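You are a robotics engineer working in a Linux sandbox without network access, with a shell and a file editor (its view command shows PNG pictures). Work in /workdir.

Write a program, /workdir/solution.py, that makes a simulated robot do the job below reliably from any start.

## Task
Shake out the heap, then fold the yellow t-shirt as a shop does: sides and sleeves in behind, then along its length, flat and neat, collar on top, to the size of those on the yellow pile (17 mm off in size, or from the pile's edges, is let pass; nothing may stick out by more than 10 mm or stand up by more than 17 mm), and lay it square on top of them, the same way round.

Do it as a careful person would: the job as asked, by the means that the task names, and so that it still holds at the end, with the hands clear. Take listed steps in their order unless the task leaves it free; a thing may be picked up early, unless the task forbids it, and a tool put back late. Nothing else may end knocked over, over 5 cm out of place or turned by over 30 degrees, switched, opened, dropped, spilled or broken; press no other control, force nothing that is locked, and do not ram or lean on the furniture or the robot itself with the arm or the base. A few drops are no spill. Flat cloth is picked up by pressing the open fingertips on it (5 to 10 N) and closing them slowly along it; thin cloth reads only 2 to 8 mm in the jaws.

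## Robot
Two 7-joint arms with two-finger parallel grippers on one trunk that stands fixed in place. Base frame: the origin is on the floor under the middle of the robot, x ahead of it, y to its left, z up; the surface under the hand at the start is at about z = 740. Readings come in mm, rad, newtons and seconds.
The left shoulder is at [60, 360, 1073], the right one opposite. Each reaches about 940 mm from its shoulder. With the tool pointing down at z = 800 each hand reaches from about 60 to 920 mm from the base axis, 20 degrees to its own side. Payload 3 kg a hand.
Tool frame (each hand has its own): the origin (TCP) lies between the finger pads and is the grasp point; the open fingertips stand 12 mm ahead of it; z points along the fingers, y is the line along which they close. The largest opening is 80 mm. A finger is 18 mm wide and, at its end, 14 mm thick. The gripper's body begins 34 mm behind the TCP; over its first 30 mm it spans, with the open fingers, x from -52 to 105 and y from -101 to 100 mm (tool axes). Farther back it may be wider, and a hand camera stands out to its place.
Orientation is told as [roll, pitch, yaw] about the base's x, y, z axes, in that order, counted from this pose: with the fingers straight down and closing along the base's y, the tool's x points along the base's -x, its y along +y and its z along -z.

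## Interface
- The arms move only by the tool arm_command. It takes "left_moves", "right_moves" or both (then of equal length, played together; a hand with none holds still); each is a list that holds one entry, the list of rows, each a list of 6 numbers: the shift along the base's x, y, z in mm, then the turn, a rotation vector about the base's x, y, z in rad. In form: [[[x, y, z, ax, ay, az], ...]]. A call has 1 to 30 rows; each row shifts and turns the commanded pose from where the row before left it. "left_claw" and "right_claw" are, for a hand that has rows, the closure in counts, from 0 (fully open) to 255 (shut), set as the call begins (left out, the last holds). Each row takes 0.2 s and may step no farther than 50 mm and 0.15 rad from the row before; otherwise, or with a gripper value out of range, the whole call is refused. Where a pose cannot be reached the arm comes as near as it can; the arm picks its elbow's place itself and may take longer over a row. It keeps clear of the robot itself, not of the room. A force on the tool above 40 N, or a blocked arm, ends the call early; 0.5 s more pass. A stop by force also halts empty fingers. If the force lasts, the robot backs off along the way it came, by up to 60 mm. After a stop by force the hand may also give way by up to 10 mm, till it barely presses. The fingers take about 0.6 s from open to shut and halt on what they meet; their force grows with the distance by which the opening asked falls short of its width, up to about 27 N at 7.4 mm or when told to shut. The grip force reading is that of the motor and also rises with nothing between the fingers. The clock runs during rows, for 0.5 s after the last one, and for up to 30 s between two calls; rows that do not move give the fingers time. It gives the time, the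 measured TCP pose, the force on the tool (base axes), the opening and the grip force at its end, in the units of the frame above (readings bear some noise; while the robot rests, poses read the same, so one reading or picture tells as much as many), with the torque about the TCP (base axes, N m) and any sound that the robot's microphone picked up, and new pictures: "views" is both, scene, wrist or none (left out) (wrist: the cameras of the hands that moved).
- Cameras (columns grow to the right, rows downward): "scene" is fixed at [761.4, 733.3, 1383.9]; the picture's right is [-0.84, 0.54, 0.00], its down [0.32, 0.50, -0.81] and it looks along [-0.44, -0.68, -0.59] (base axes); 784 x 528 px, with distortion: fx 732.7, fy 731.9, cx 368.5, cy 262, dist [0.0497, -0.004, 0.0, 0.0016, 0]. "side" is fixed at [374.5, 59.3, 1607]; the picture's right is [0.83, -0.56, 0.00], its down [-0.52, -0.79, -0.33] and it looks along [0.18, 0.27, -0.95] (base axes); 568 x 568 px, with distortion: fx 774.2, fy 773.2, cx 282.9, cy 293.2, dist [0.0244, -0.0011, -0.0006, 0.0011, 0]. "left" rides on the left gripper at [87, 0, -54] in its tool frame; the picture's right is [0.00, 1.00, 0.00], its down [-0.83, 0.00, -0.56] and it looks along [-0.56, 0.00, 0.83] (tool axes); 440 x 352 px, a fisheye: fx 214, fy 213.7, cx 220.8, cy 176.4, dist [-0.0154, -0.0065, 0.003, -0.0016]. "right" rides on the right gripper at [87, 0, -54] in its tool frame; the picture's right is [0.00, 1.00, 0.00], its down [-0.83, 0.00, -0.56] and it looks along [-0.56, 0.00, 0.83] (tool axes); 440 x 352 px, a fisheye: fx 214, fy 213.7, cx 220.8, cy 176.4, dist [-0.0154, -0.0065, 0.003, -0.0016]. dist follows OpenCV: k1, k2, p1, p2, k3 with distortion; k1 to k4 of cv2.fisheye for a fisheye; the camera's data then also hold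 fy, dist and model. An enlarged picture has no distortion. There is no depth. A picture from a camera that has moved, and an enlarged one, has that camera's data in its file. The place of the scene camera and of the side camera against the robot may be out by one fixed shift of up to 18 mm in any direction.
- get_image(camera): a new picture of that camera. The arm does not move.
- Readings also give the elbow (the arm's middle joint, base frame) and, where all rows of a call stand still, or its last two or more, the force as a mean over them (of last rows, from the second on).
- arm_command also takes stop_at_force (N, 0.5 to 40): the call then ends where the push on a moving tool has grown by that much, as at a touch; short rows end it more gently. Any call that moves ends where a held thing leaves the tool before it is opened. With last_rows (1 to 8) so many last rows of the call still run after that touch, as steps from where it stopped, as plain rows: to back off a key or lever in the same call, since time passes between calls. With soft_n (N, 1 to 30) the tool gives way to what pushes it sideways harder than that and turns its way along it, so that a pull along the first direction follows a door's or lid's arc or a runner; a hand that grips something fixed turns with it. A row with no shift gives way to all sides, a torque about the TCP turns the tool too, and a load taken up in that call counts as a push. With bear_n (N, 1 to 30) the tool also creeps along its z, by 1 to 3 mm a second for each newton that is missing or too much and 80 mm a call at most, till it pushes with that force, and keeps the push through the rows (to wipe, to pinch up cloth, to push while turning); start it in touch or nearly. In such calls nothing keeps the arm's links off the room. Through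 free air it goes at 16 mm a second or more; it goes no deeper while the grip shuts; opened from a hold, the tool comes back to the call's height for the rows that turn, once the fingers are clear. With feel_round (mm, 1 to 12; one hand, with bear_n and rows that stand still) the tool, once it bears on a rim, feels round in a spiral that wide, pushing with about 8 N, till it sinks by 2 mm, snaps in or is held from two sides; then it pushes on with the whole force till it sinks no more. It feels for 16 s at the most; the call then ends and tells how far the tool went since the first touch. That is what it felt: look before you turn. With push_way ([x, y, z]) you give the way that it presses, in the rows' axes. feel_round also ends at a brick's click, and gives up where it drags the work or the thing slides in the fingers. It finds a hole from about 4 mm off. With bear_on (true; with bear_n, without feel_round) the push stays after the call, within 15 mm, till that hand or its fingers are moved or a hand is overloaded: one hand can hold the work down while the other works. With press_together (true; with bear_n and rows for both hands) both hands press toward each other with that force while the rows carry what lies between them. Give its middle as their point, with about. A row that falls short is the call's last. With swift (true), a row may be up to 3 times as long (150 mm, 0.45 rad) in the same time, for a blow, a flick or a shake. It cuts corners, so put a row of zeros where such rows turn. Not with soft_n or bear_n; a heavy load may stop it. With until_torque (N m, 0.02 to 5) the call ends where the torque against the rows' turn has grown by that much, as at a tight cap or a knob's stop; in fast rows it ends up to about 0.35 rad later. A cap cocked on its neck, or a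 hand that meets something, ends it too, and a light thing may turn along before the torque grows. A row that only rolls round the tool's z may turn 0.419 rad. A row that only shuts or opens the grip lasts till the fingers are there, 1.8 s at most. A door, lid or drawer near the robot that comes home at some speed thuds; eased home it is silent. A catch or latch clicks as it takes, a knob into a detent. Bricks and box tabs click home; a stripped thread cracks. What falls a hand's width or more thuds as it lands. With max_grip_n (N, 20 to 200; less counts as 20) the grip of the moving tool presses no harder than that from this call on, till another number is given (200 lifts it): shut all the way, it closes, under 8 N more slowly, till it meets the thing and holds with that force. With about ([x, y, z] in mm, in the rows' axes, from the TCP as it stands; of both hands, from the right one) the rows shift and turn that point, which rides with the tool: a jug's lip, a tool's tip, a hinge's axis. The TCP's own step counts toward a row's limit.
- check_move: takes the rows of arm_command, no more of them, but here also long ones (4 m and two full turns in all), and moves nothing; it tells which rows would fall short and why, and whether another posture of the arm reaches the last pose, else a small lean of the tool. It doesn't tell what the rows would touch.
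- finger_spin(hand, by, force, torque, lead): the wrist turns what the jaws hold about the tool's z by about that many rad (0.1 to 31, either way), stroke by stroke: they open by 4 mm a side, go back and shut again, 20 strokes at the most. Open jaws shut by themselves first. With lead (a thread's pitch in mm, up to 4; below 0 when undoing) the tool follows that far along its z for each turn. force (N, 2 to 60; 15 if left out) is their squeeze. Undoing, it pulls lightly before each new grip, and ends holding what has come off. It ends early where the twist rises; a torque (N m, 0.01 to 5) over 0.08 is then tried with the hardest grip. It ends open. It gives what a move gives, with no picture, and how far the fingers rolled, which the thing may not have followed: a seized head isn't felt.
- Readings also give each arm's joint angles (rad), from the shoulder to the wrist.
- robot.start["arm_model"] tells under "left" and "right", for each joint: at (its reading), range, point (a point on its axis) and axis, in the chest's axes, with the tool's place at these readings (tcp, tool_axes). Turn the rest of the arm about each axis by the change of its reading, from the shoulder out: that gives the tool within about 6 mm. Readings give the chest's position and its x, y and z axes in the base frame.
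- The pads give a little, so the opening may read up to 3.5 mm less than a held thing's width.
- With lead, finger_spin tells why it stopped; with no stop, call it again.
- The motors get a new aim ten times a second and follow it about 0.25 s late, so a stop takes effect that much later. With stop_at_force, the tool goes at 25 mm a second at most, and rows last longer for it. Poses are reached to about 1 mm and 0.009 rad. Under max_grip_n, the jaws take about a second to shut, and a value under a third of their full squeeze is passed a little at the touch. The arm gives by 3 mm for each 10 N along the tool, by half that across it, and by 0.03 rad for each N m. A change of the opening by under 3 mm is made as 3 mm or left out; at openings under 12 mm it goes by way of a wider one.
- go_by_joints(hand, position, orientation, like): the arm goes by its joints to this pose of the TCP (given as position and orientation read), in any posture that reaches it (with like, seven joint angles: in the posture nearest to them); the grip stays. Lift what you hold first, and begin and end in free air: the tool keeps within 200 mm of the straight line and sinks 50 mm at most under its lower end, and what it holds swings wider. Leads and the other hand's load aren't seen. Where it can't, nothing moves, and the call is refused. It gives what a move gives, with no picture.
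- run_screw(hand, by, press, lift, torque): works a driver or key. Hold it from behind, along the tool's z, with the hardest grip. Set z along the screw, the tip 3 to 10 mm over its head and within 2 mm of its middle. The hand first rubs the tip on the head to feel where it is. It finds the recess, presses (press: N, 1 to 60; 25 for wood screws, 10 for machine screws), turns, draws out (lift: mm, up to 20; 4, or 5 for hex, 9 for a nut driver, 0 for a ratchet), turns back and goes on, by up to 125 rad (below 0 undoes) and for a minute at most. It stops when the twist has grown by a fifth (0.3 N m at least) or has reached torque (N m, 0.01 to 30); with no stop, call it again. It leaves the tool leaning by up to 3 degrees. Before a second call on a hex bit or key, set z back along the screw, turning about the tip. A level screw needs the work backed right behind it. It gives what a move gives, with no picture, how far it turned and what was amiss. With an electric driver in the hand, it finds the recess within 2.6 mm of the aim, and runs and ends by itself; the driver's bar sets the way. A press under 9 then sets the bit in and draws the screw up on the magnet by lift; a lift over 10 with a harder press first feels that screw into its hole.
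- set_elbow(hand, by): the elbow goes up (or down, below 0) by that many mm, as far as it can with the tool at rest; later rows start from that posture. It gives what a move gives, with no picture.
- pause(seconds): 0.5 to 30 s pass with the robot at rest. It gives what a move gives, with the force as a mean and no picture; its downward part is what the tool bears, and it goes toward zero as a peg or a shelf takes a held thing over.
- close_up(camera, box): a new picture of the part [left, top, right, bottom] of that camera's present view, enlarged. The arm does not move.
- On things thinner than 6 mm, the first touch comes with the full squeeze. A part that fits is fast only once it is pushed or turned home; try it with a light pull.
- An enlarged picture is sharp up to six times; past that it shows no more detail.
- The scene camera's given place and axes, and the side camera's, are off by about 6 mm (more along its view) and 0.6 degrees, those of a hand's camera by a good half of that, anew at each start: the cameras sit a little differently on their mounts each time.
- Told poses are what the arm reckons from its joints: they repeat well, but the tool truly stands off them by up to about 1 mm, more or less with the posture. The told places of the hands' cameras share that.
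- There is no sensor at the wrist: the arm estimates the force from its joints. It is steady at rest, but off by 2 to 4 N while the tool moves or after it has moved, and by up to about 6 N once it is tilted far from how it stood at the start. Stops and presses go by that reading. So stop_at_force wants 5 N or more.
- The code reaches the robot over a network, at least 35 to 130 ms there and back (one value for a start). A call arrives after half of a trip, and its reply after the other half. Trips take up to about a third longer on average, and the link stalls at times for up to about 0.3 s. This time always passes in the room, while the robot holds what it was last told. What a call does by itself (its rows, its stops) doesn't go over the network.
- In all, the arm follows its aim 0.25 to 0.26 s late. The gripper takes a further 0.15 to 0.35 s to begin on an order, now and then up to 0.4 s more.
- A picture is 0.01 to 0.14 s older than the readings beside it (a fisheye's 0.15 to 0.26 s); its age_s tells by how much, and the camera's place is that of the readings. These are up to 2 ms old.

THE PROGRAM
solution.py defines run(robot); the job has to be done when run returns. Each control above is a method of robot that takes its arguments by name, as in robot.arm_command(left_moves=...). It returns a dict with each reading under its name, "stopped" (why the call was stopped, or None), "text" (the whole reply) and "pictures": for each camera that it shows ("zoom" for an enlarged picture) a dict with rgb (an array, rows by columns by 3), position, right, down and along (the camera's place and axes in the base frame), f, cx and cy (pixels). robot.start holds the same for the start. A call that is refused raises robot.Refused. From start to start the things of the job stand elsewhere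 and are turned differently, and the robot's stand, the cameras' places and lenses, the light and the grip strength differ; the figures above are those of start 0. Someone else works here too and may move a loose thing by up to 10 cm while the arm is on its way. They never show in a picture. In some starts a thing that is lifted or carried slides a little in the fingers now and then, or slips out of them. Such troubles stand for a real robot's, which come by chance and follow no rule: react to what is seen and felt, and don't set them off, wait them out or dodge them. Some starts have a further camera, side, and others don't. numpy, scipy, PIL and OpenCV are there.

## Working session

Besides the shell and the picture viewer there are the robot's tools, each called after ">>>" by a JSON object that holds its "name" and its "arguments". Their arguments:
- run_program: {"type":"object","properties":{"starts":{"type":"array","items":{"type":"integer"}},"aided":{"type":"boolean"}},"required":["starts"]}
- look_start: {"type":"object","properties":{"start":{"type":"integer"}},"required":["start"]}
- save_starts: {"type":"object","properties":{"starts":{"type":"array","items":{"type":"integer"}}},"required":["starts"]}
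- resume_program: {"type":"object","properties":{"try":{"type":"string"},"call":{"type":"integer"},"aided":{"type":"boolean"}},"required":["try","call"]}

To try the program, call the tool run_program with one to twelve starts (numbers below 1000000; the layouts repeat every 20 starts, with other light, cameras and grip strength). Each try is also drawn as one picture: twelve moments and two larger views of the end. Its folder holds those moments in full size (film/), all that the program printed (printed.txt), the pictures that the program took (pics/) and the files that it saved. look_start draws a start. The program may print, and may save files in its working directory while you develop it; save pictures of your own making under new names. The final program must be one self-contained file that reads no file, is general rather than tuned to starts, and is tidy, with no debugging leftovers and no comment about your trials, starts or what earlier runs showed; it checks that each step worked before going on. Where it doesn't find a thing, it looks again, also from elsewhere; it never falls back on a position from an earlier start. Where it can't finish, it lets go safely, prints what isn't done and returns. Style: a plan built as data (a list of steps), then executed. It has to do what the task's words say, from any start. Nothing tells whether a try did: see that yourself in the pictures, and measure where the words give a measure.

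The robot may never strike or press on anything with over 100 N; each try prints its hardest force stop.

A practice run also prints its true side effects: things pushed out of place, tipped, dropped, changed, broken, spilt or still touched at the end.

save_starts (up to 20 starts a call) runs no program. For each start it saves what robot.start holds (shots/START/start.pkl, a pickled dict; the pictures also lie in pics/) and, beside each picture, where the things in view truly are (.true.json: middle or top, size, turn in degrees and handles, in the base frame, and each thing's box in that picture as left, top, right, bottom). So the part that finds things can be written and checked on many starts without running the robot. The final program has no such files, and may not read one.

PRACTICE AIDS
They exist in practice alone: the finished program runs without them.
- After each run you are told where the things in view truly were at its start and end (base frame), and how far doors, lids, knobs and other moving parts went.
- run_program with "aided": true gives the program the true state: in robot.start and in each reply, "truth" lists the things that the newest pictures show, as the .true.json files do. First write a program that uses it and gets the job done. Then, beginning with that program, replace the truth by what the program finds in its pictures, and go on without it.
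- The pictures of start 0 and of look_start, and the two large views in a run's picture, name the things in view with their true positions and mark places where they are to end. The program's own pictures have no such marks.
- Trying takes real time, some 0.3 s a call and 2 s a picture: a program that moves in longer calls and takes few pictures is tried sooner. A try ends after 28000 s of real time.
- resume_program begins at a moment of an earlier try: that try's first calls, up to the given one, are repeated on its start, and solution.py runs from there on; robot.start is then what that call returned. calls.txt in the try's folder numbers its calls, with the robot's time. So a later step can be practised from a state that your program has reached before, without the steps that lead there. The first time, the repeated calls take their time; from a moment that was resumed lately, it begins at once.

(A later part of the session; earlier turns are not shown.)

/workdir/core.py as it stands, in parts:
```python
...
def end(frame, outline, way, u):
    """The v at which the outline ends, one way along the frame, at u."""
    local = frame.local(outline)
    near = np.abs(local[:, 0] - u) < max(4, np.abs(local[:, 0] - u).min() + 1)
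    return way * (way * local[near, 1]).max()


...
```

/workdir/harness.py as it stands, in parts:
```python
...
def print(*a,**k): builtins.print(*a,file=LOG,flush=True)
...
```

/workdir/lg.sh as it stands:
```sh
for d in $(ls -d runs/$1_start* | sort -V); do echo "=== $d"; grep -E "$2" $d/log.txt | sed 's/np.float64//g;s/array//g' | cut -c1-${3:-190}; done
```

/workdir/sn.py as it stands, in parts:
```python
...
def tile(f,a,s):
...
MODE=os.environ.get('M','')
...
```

View /workdir/tmp/m.png

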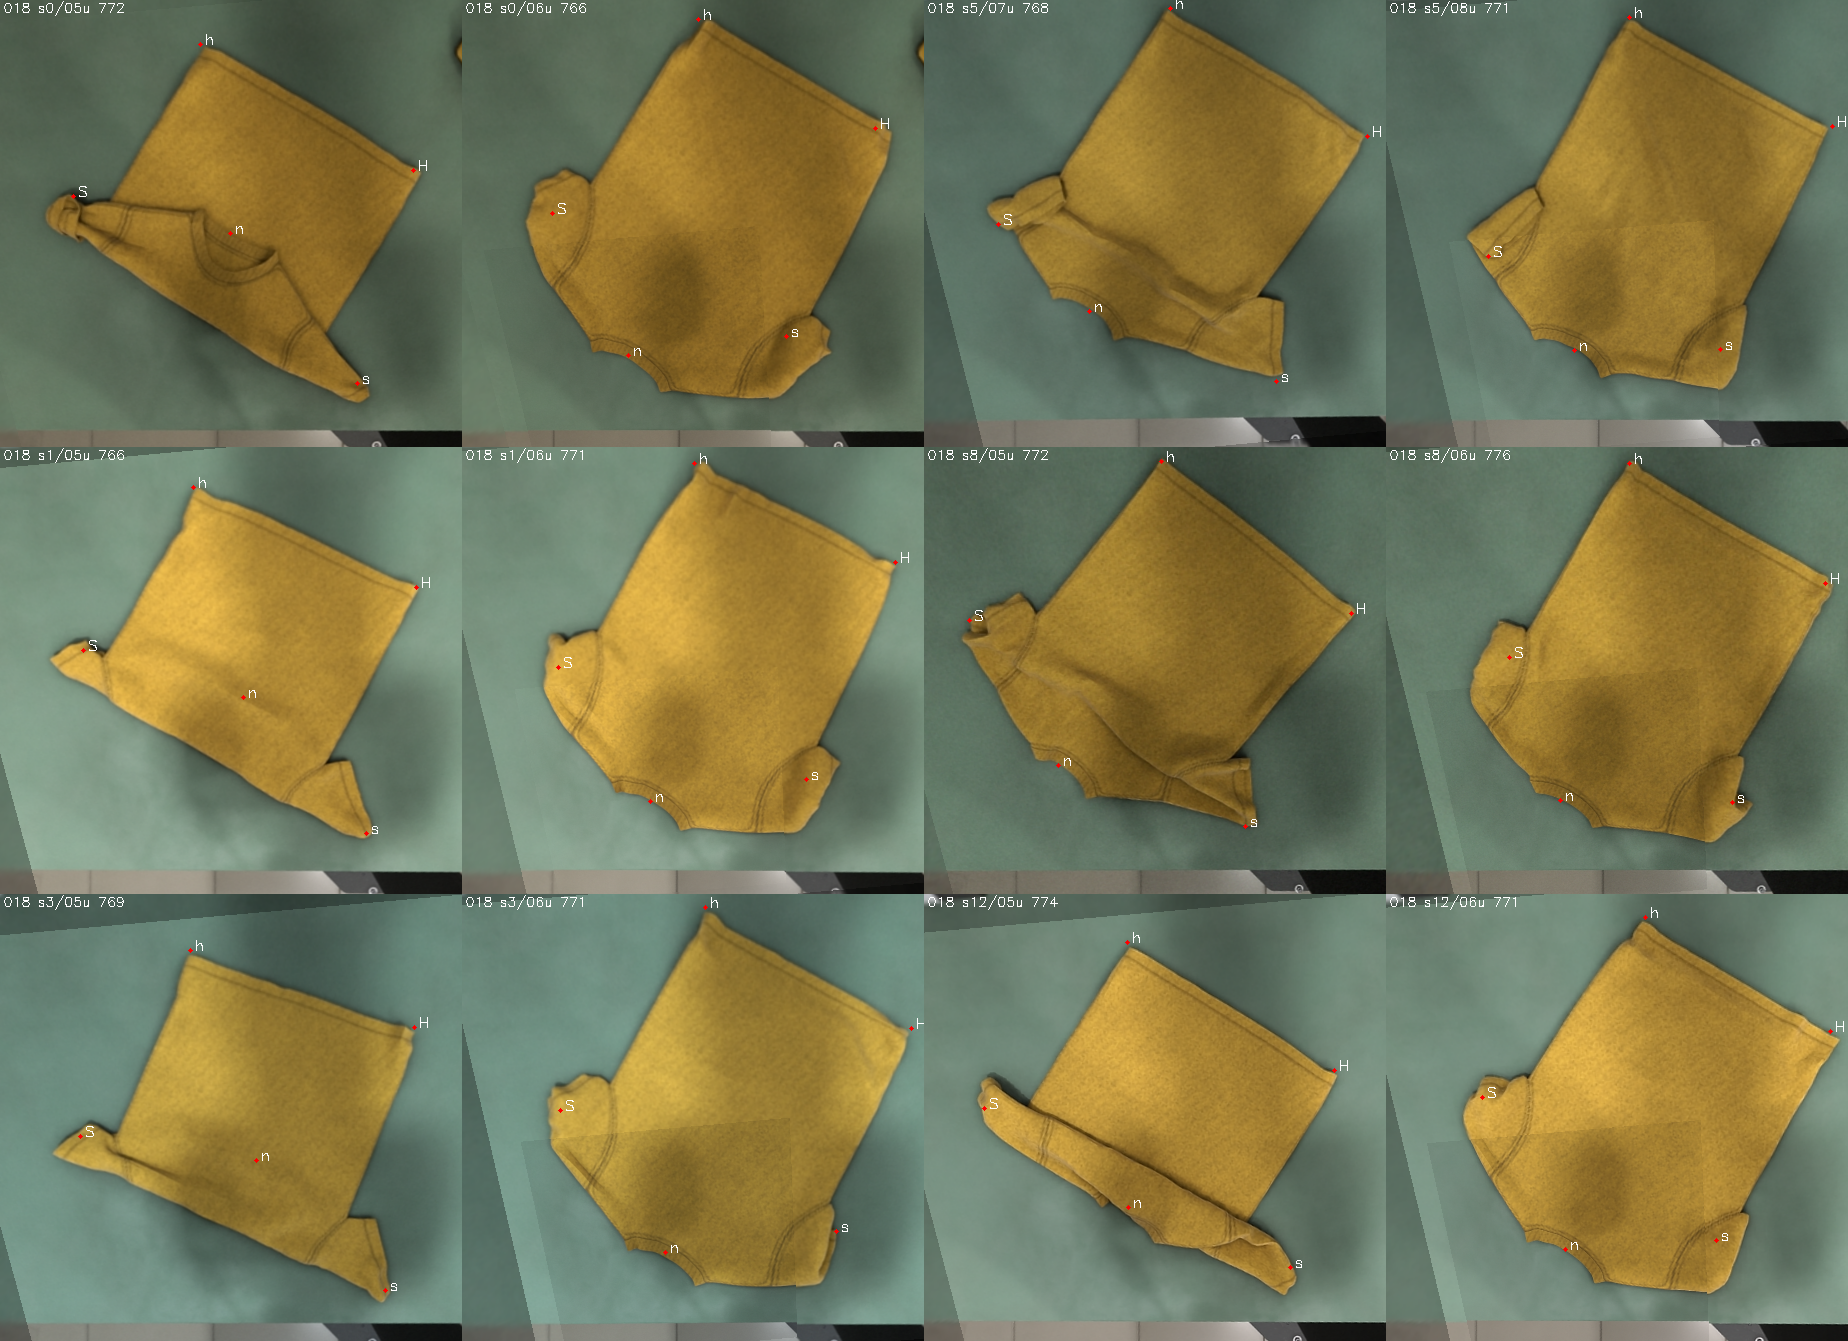

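```bash
cd /workdir; cat > sl.py <<'E'
import sys,glob,re
exec(open('sn.py').read().split("MODE=os")[0]); MODE=''
rows=[]
for s in sys.argv[2].split(','):
    r=glob.glob(f'runs/{sys.argv[1]}_*start{s}')[0]; row=[]
    for f in sorted(glob.glob(r+'/snap_*u.pkl'))[:8]:
        p=pickle.load(open(f,'rb'))['truth']['own_corners'][int(sys.argv[3])]
        row.append(tile(f,[p[0]-90,p[0]+90,p[1]-90,p[1]+90],0.75)[:240,:240])
    rows.append(row)
n=max(map(len,rows)); im=np.vstack([np.hstack(r+[r[0]*0]*(n-len(r))) for r in rows]); cv2.imwrite('tmp/m.png',im); print(im.shape)
E
python3 sl.py 018 0,1,12,5,6,10 3; sh lg.sh 018 'MOVE' 150 | head -60
```

```text
(1440, 1920, 3)
=== runs/018_start0
MOVE hang [687.7 152.9] area 0.26
MOVE spread [476.3 686.3] [405.9 259.5] area 0.43
MOVE trail_hem [663.4 586.1] [552.1 147.5] area 0.67
MOVE lay_flat [717.8 447. ] [571.2 196.2] area 0.74
=== runs/018_start1
MOVE hang [699.  371.6] area 0.24
MOVE spread [531.3 604.1] [410.2 167.8] area 0.37
MOVE trail_hem [609.  634.5] [318.5 296.4] area 0.64
MOVE lay_flat [725.9 457. ] [609.9 199.7] area 0.72
=== runs/018_start2
MOVE hang [723.6 342.6] area 0.24
MOVE spread [531.5 638.1] [424.  222.1] area 0.36
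MOVE hang [619.5 165.9] area 0.62
MOVE spread [505.8 692.3] [553.3 247.5] area 0.42
MOVE spread [403.5 451.6] [554.1 209.5] area 0.53
MOVE trail_hem [612.2 558.4] [610.3 153.5] area 0.68
MOVE lay_flat [705.6 459.9] [560.  212.4] area 0.74
MOVE turn_sleeves [538.9 610. ] [305.5 281.5] area 0.93
MOVE trail_hem [273.6 106. ] [698.4 190.1] area 0.48
MOVE hang [274.1 103.9] area 0.48
MOVE spread [560.3 654. ] [423.4 266.3] area 0.34
MOVE trail_hem [661.5 622.5] [335.5 354.7] area 0.66
=== runs/018_start3
MOVE hang [664.  403.9] area 0.24
MOVE spread [521.3 600.5] [451.5 157.5] area 0.41
MOVE trail_hem [595.5 656.5] [337.6 289.1] area 0.6
MOVE lay_flat [699.5 464. ] [611.8 205.8] area 0.73
=== runs/018_start4
MOVE hang [605.6 131.9] area 0.24
MOVE spread [516.5 642.5] [446.  236.1] area 0.33
MOVE trail_hem [647.9 626.4] [327.5 316.3] area 0.58
MOVE lay_flat [707.  458.2] [619.5 192.7] area 0.74
MOVE spread [350.5 511.9] [548.7 189.5] area 0.9
MOVE spread [553.3 548.5] [365.6 228. ] area 0.57
MOVE lay_flat [622.1 158.7] [377.2 146.6] area 0.81
MOVE lay_flat [761.5 393.8] [629.2 190.7] area 0.83
MOVE spread [353.1 517.2] [538.4 203.5] area 0.9
MOVE spread [550.1 519.5] [335.9 203.4] area 0.58
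MOVE lay_flat [618.5 177.4] [371.3 159.3] area 0.85
MOVE lay_flat [763.6 406. ] [636.2 192.5] area 0.87
=== runs/018_start5
MOVE hang [505.1 359.4] area 0.19
MOVE spread [523.4 606.1] [477.6 165.7] area 0.31
MOVE hang [387.6 418.9] area 0.45
MOVE spread [517.6 604.5] [503.7 167.5] area 0.35
MOVE trail_hem [619.1 576.5] [347.5 269.6] area 0.58
MOVE lay_flat [765.7 399.3] [619.4 170.9] area 0.85
=== runs/018_start6
MOVE hang [612.7 386.2] area 0.2
MOVE spread [521.8 608.3] [473.8 165.7] area 0.39
MOVE hang [421.5 373.3] area 0.41
MOVE spread [524.8 606.4] [497.4 209.5] area 0.34
MOVE trail_hem [639.5 622.5] [325.6 295.2] area 0.68
MOVE lay_flat [714.8 418.6] [619.7 147.7] area 0.88
=== runs/018_start8
MOVE hang [733.9 312. ] area 0.25
MOVE spread [523.8 622.2] [428.4 193.9] area 0.38
MOVE trail_hem [622.3 622.5] [339.5 289.5] area 0.65
MOVE lay_flat [763.1 408.5] [586.  182.8] area 0.89
```

View /workdir/tmp/m.png

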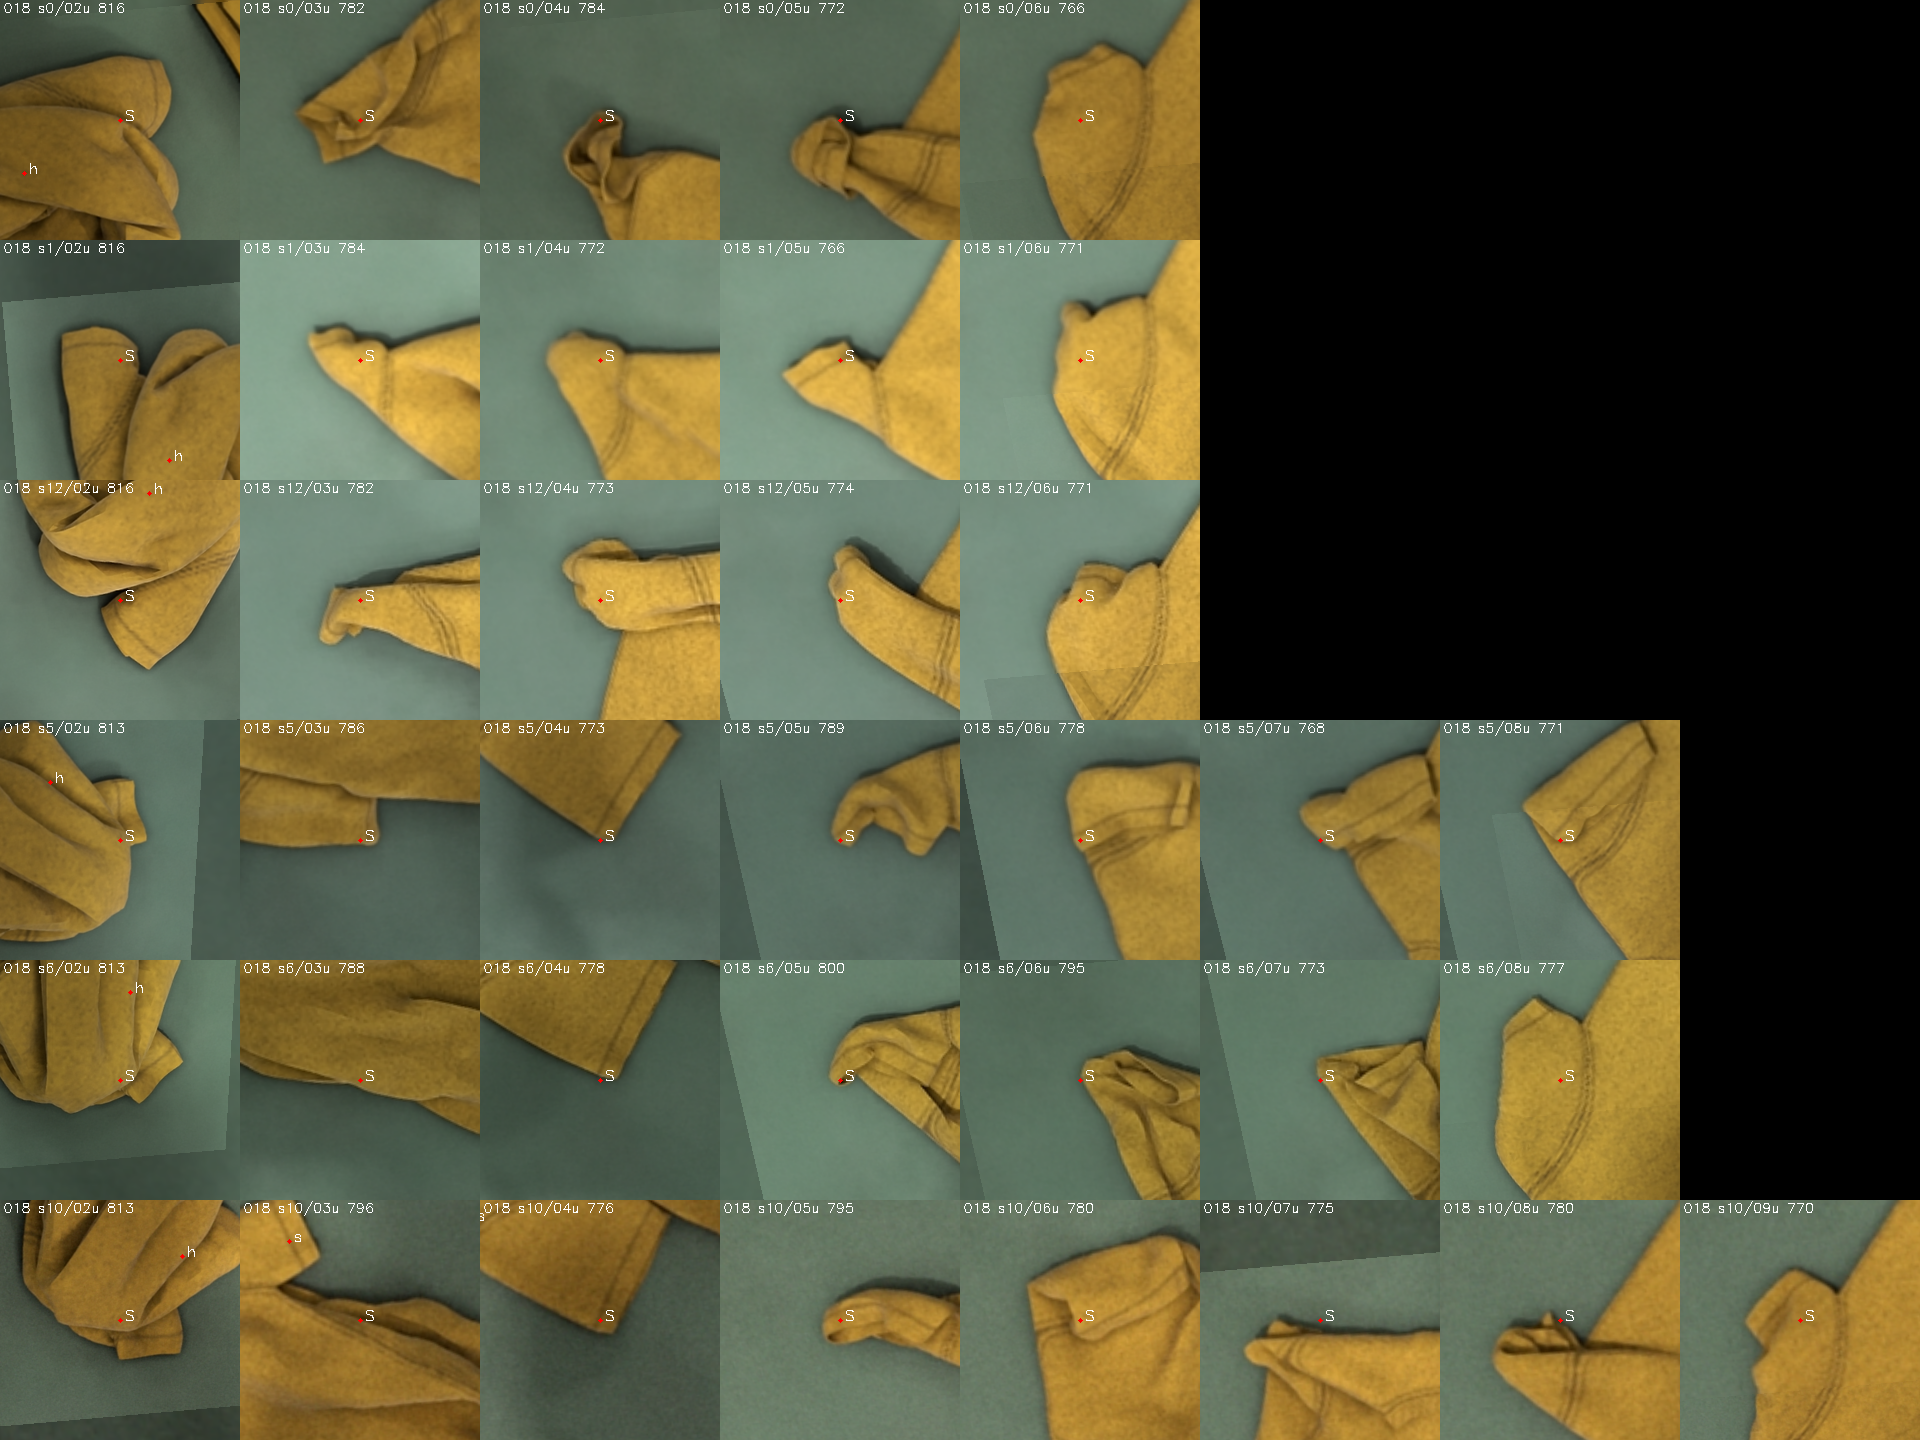

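```bash
cd /workdir; python3 - <<'E'
import cv2,glob,numpy as np
T=[]
for s in (0,1,3,5,6,8,10,11,12):
    f=sorted(glob.glob(f'runs/018_start{s}/film/*.png'))[-1]; im=cv2.imread(f); b,g,r=np.moveaxis(im.astype(float),-1,0)
    m=((r-b)>.45*(r+b))&(r>g)&(r>60); n,l,st,c=cv2.connectedComponentsWithStats(m.astype('u1')); k=1+np.argmax(st[1:,4]); x,y=c[k]
    t=cv2.warpAffine(im,np.array([[2.2,0,300-2.2*x],[0,2.2,200-2.2*y]]),(600,400),flags=cv2.INTER_CUBIC); cv2.putText(t,str(s),(5,20),0,.7,(255,255,255),2); T.append(t)
cv2.imwrite('tmp/m.png',np.vstack([np.hstack(T[i:i+3]) for i in (0,3,6)]))
E
grep -h "top_z" runs/01[3-7]*/log.txt 2>/dev/null | grep -E "end|packet" | head -30
```

```text
SNAP 7 packet call 50 {'lies_open': 0.32, 'top_z': 791.0}
SNAP 7 packet call 53 {'lies_open': 0.29, 'top_z': 798.0}
SNAP 6 packet call 42 {'lies_open': 0.31, 'top_z': 788.0}Traceback (most recent call last):
  File "<stdin>", line 5, in <module>
    return _wrapfunc(a, 'argmax', axis=axis, out=out, **kwds)
    return bound(*args, **kwds)
ValueError: attempt to get argmax of an empty sequence
```

View /workdir/tmp/m.png

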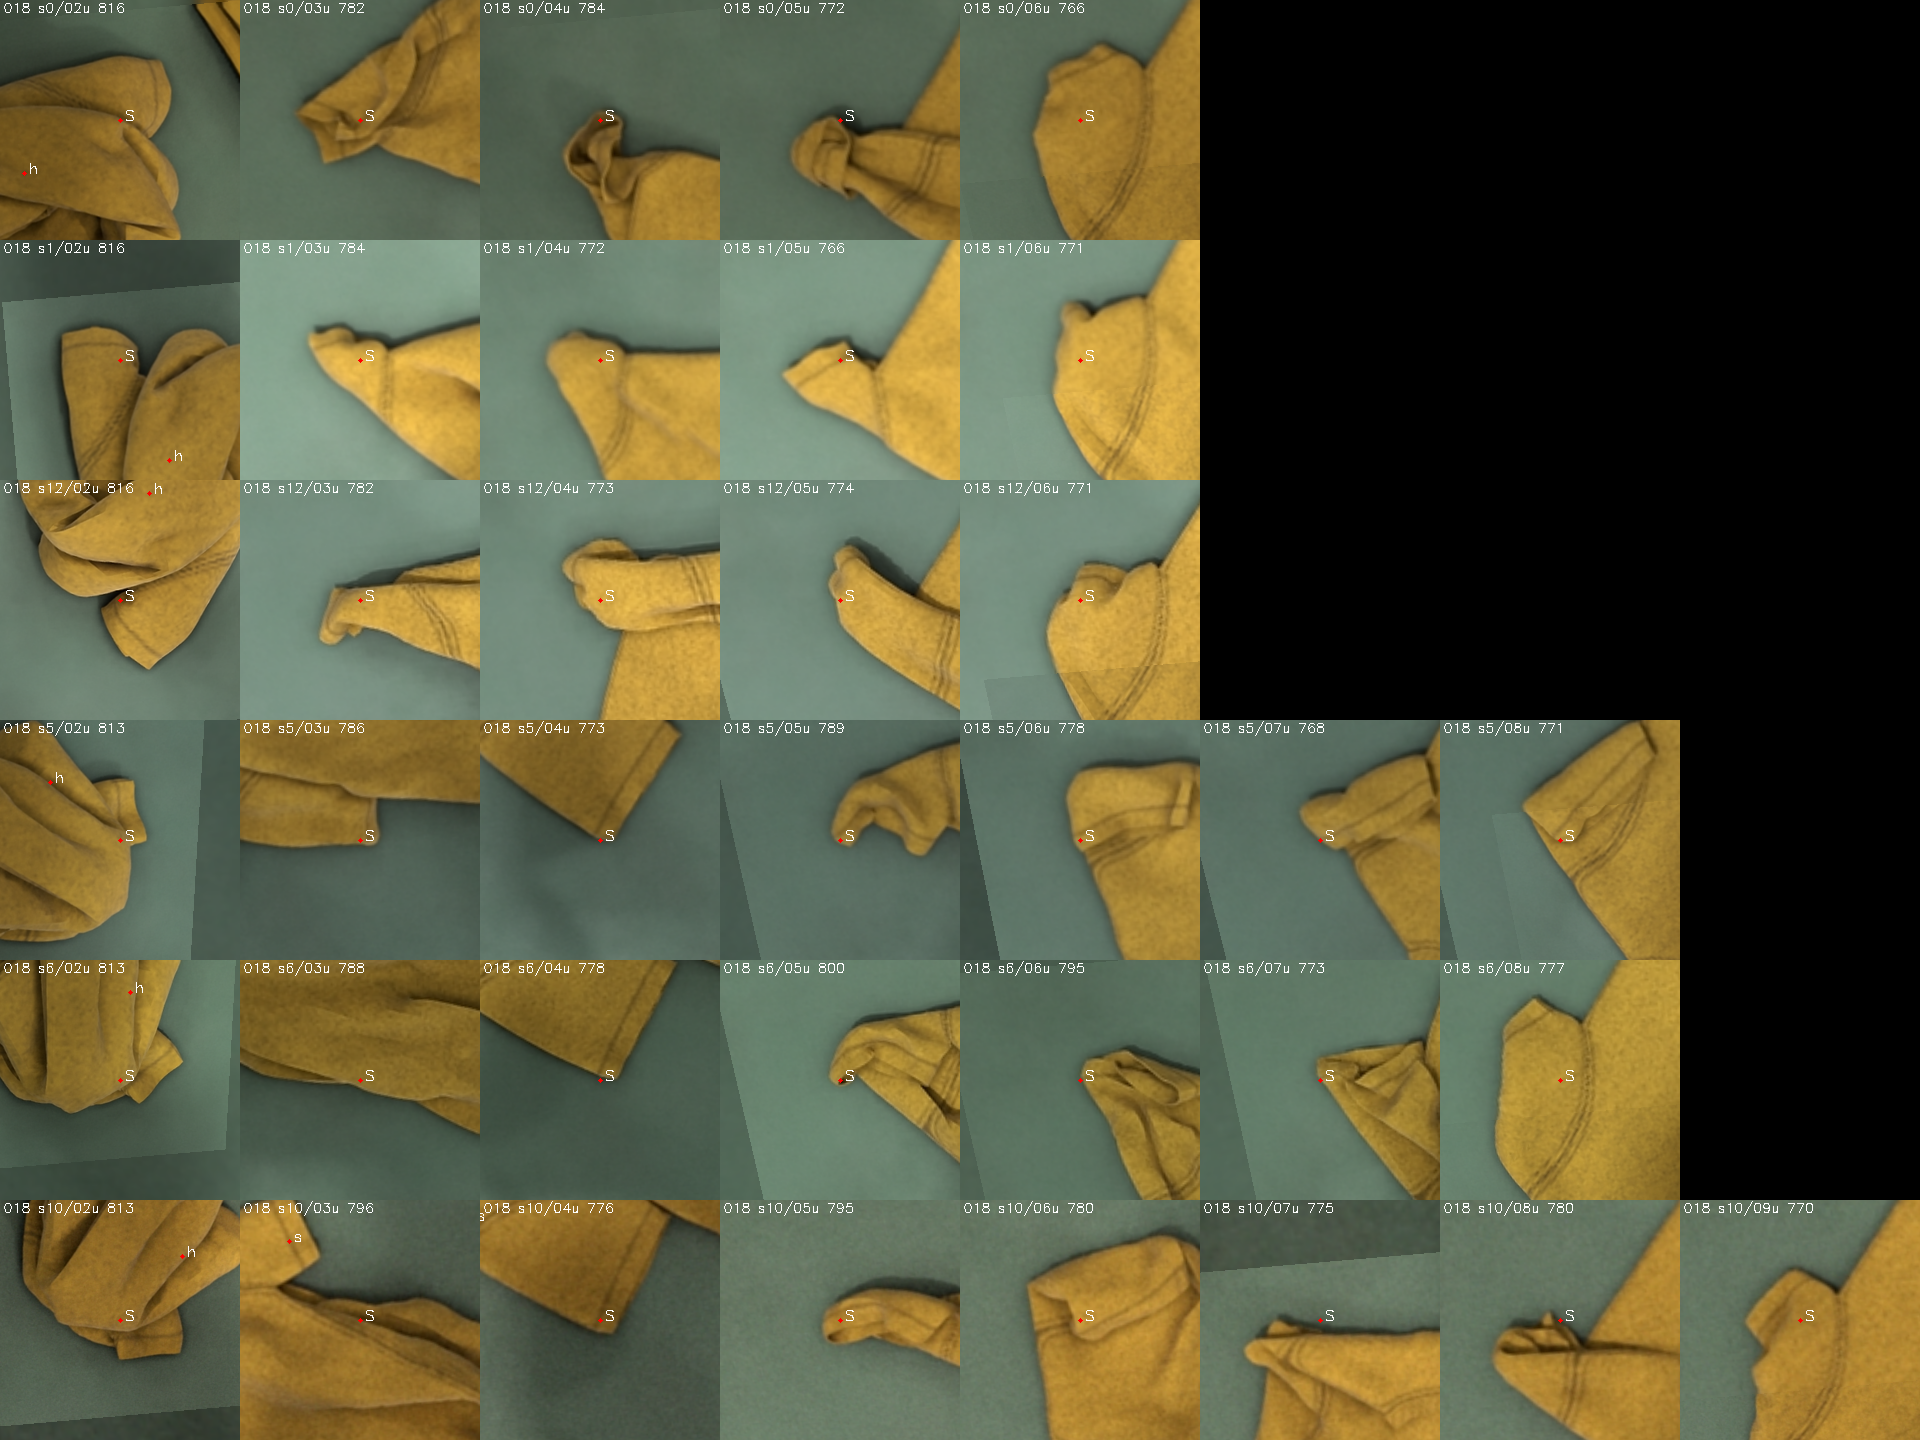

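```bash
cd /workdir; cat > ends.py <<'E'
import cv2,glob,numpy as np,sys
T=[]
for r in sorted(glob.glob(f'runs/{sys.argv[1]}_*'),key=lambda r:(len(r),r)):
    if not glob.glob(r+'/snap_*end.pkl') and len(sys.argv)<3: continue
    f=sorted(glob.glob(r+'/film/*.png'))[-1]; im=cv2.imread(f); b,g,rr=np.moveaxis(im.astype(float),-1,0)
    m=((rr-b)>.36*(rr+b))&(rr>g)&(rr>50); n,l,st,c=cv2.connectedComponentsWithStats(m.astype('u1'))
    if n<2: continue
    k=1+np.argmax(st[1:,4]); x,y=c[k]; z=2.0
    t=cv2.warpAffine(im,np.array([[z,0,225-z*x],[0,z,150-z*y]]),(450,300),flags=cv2.INTER_CUBIC); cv2.putText(t,r[9:],(5,20),0,.6,(255,255,255),1); T.append(t)
T+=[T[0]*0]*(-len(T)%4)
cv2.imwrite('tmp/m.png',np.vstack([np.hstack(T[i:i+4]) for i in range(0,len(T),4)])); print(len(T))
E
python3 ends.py 018
```

```text
8
```

View /workdir/tmp/m.png

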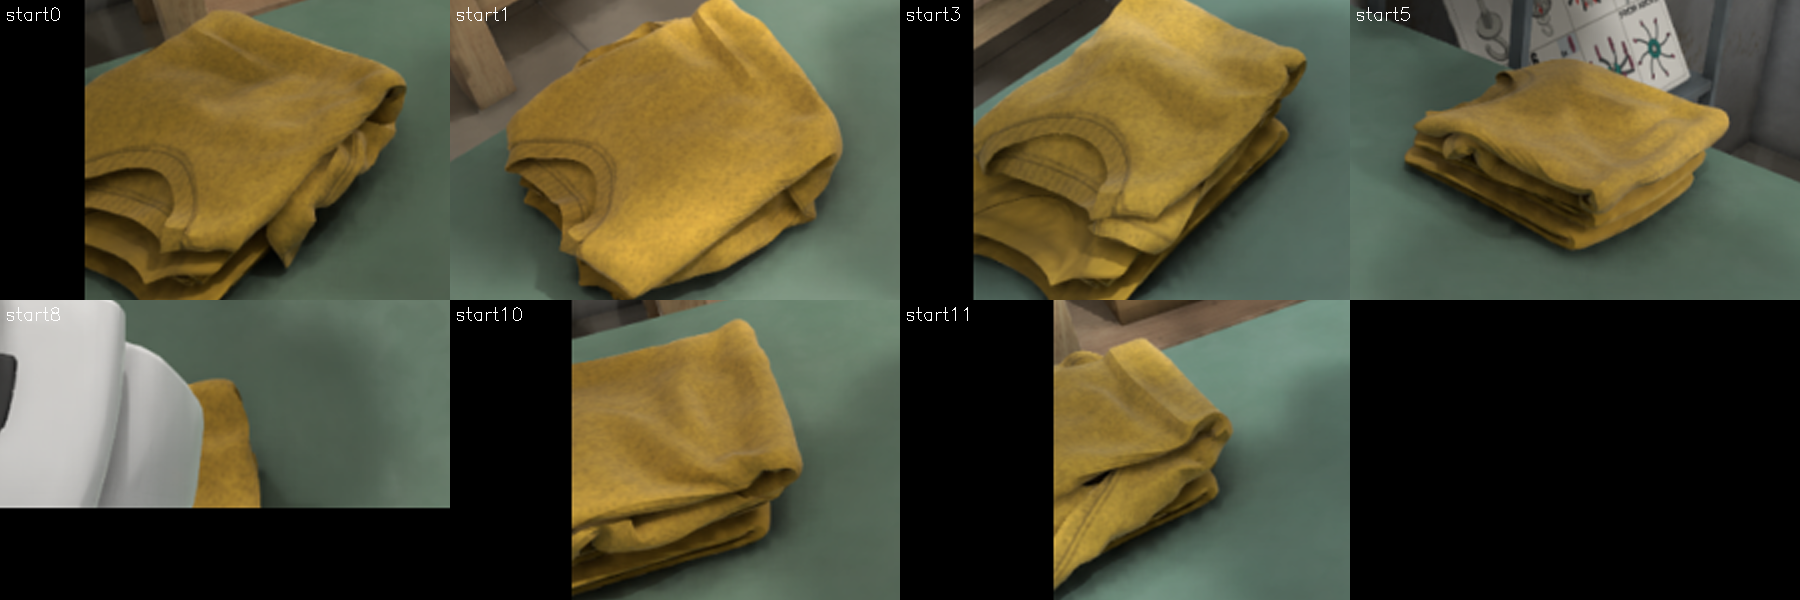

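```bash
cd /workdir; sh lg.sh 018 'pile error' | tr '\n' ' ' | sed 's/=== /\n/g'; echo; sed -n '/MOVE spread/,/MOVE hang \[619/p' runs/018_start2/log.txt | head -24 | cut -c1-260; grep -E "flat\?|hem\?|FACE" runs/018_start4/log.txt | head; cat runs/016_start0/calls.txt | head -5; ls runs | tail -30 | tr '\n' ' '
```

```text
runs/018_start0 pile error [-0.8 -1.5] 0.7 pile error [-0.6 -3.8] 1.0 
runs/018_start1 pile error [-0.3  2.7] -1.1 pile error [0.1 3.6] -0.8 
runs/018_start2 pile error [3.9 8.1] 0.6 
runs/018_start3 pile error [-6.2  1.5] -0.4 pile error [-6.1 -0.1] -0.7 
runs/018_start4 pile error [-5.   3.5] -0.1 
runs/018_start5 pile error [-3.3  7.1] 0.1 pile error [-1.4  6.3] 0.2 
runs/018_start6 pile error [1.8 5.7] -0.2 pile error [2.3 6. ] 0.3 
runs/018_start8 pile error [-0.2  6. ] 0.5 pile error [-0.5  5.4] 0.0 
runs/018_start9 pile error [-0.6  1.9] 0.3 
runs/018_start10 pile error [-5.5 -0.5] -0.1 pile error [-5.6 -1.6] -0.1 
runs/018_start11 pile error [2.5 1.6] -0.2 pile error [1.4 2.2] 0.2 
runs/018_start12 pile error [-7.  -1.5] 0.3 pile error [-6.7 -2.2] 0.2 
MOVE spread [531.5 638.1] [424.  222.1] area 0.36
 [26 10s] t=45.0  |l [529 622 754] F[-2  1  0] o52.1 |r [430 238 757] F[ 0 -1  4] o51.8
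 [27 69s] t=50.5  |l [528 622 755] F[-1  1  1] o3.5 |r [429 238 758] F[ 0 -1  6] o7.0
 [28 54s] t=54.0  |l [ 391  620 1190] F[-1  1 -1] o3.5 |r [ 391  221 1187] F[ 0  0 -1] o6.2
 [29 32s] t=56.0  |l [ 392  654 1189] F[-1 -2 -1] o3.5 |r [ 391  187 1187] F[-1  2  1] o6.2
 [30 32s] t=57.4  |l [ 395  652 1188] F[ 1 -2 -1] o3.5 |r [ 397  184 1183] F[ 4  1 -4] o6.2
 [31 65s] t=61.6  |l [607 656 776] F[-1 -2  0] o3.5 |r [602 191 782] F[0 2 0] o6.2
Trying again: the hands were stopped on their way
 [32 26s] t=63.9  |l [606 657 776] F[-1  0 -1] o50.2
 [33 13s] t=66.5  |r [603 191 780] F[0 1 0] o49.7
 [34 1s] t=67.9  |l [606 657 930] F[ 0 -1  0] o50.2 |r [603 190 929] F[ 0 -1 -1] o49.7
 [35 2s] t=69.3  |l [606 657 930] F[-1  0  0] o79.9 |r [603 190 930] F[ 0 -1  0] o79.7
 [36 1s] t=70.1  |l [606 657 930] F[-1  0  0] o79.9 |r [603 190 930] F[ 0 -1  0] o79.7
SNAP 4 u call 40 wall 592 {'lies_open': 0.63, 'top_z': 778.0}
MOVE hang [619.5 165.9] area 0.62
MOVE spread [505.8 692.3] [553.3 247.5] area 0.42
 [54 7s] t=109.1  |l [503 677 755] F[-1  1  0] o52.1 |r [548 263 756] F[ 1 -2  3] o51.6
 [55 19s] t=111.1  |l [503 676 755] F[-1  0  0] o4.3 |r [548 263 756] F[ 0 -2  3] o5.1
 [56 28s] t=114.0  |l [ 391  635 1189] F[-2 -1  0] o4.3 |r [ 391  218 1188] F[ 2 -1  0] o5.1
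 [57 16s] t=115.7  |l [ 390  664 1190] F[ 0 -6  0] o4.3 |r [ 390  191 1188] F[ 0  4 -1] o5.1
 [58 18s] t=117.2  |l [ 389  664 1190] F[-2 -4 -1] o4.3 |r [ 390  190 1189] F[0 3 0] o5.1
 [59 39s] t=121.2  |l [612 661 775] F[-3 -3  0] o4.3 |r [609 189 777] F[-1  3  1] o5.1
 [60 19s] t=123.4  |l [611 662 898] F[ 1  1 -3] o45.6 |r [611 187 898] F[0 0 0] o45.6
 [61 2s] t=124.8  |l [611 662 898] F[ 0  1 -2] o79.7 |r [610 187 898] F[ 0 -1  1] o79.7
hem? [677.5 320.8] 161 309 [0. 0. 0. 0.] 0.137
flat? [700.1 271.5] 150 0.68 0.8
hem? [706.9 283.8] 150 275 [0.3 0.2 0.1 0.1] 0.005
flat? [476.7 136.4] 92 0.56 0.61
hem? [498.2 135.6] 92 270 [0.1 0.1 0.  0. ] 0.105
flat? [700.7 274.7] 149 0.5 0.58
hem? [708.8 284.5] 147 270 [0.2 0.1 0.1 0.1] 0.128
flat? [697.  277.2] 151 0.55 0.64
hem? [477.2 217.8] 76 326 [0.3 0.3 0.3 0.3] 0.01
hem? [704.2 295.2] 149 270 [0.3 0.3 0.1 0. ] 0.024
1 1.8 s arm_command
2 1.8 s get_image
3 1.9 s close_up
4 5.0 s arm_command
5 6.9 s arm_command
006_start8 006_start9 007_start0 008_start0 009_start0 009_start1 009_start2 009_start3 009_start4 009_start5 010_start0 011_start0 012_start0 013_start0 014_start0 015_start0 016_start0 017_start0 018_start0 018_start1 018_start10 018_start11 018_start12 018_start2 018_start3 018_start4 018_start5 018_start6 018_start8 018_start9 
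```

```bash
cd /workdir; python3 sn.py 018 6 2.0 u 2,4 230 850 80 760; for s in 0 5 3 8 10; do grep -n "close_up" runs/018_start$s/calls.txt | tr '\n' ';' | cut -c1-900 | sed 's/close_up[^;]*//g'; echo; done; head -12 runs/018_start0/calls.txt | cut -c1-150
```

```text
(1240, 2040, 3)
8:8 9.8 s ;12:12 14.2 s ;23:23 34.5 s ;37:37 66.6 s ;51:51 99.4 s ;64:64 130.5 s ;65:65 130.7 s ;75:75 144.2 s ;85:85 159.7 s ;95:95 172.9 s ;105:105 190.9 s ;117:117 217.1 s ;121:121 220.7 s ;135:135 255.2 s ;

8:8 10.1 s ;12:12 14.7 s ;23:23 39.5 s ;37:37 75.2 s ;48:48 101.2 s ;62:62 133.7 s ;76:76 171.1 s ;89:89 201.7 s ;90:90 202.0 s ;100:100 215.2 s ;110:110 230.5 s ;120:120 243.4 s ;130:130 257.0 s ;142:142 285.1 s ;146:146 288.5 s ;160:160 331.5 s ;

8:8 9.9 s ;12:12 13.2 s ;23:23 37.9 s ;37:37 73.0 s ;51:51 106.1 s ;64:64 137.5 s ;65:65 137.7 s ;75:75 150.4 s ;85:85 165.1 s ;95:95 177.8 s ;105:105 194.4 s ;117:117 221.6 s ;121:121 225.4 s ;135:135 263.3 s ;

8:8 9.7 s ;12:12 13.0 s ;23:23 36.9 s ;37:37 72.2 s ;51:51 108.3 s ;64:64 138.9 s ;65:65 139.1 s ;75:75 151.7 s ;85:85 167.5 s ;95:95 180.7 s ;105:105 196.0 s ;117:117 222.7 s ;121:121 226.5 s ;135:135 265.1 s ;

8:8 10.3 s ;12:12 13.3 s ;23:23 35.1 s ;37:37 70.1 s ;48:48 94.8 s ;62:62 127.9 s ;76:76 165.7 s ;90:90 196.9 s ;103:103 227.7 s ;104:104 228.0 s ;114:114 241.3 s ;124:124 257.0 s ;134:134 270.9 s ;144:144 288.7 s ;156:156 321.1 s ;160:160 324.9 s ;174:174 365.6 s ;

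1 1.3 s arm_command
2 3.4 s go_by_joints
3 6.8 s go_by_joints
4 6.8 s get_image
5 7.7 s arm_command
6 9.7 s go_by_joints
7 9.8 s get_image
8 9.8 s close_up
9 11.5 s arm_command
10 14.0 s go_by_joints
11 14.1 s get_image
12 14.2 s close_up
```

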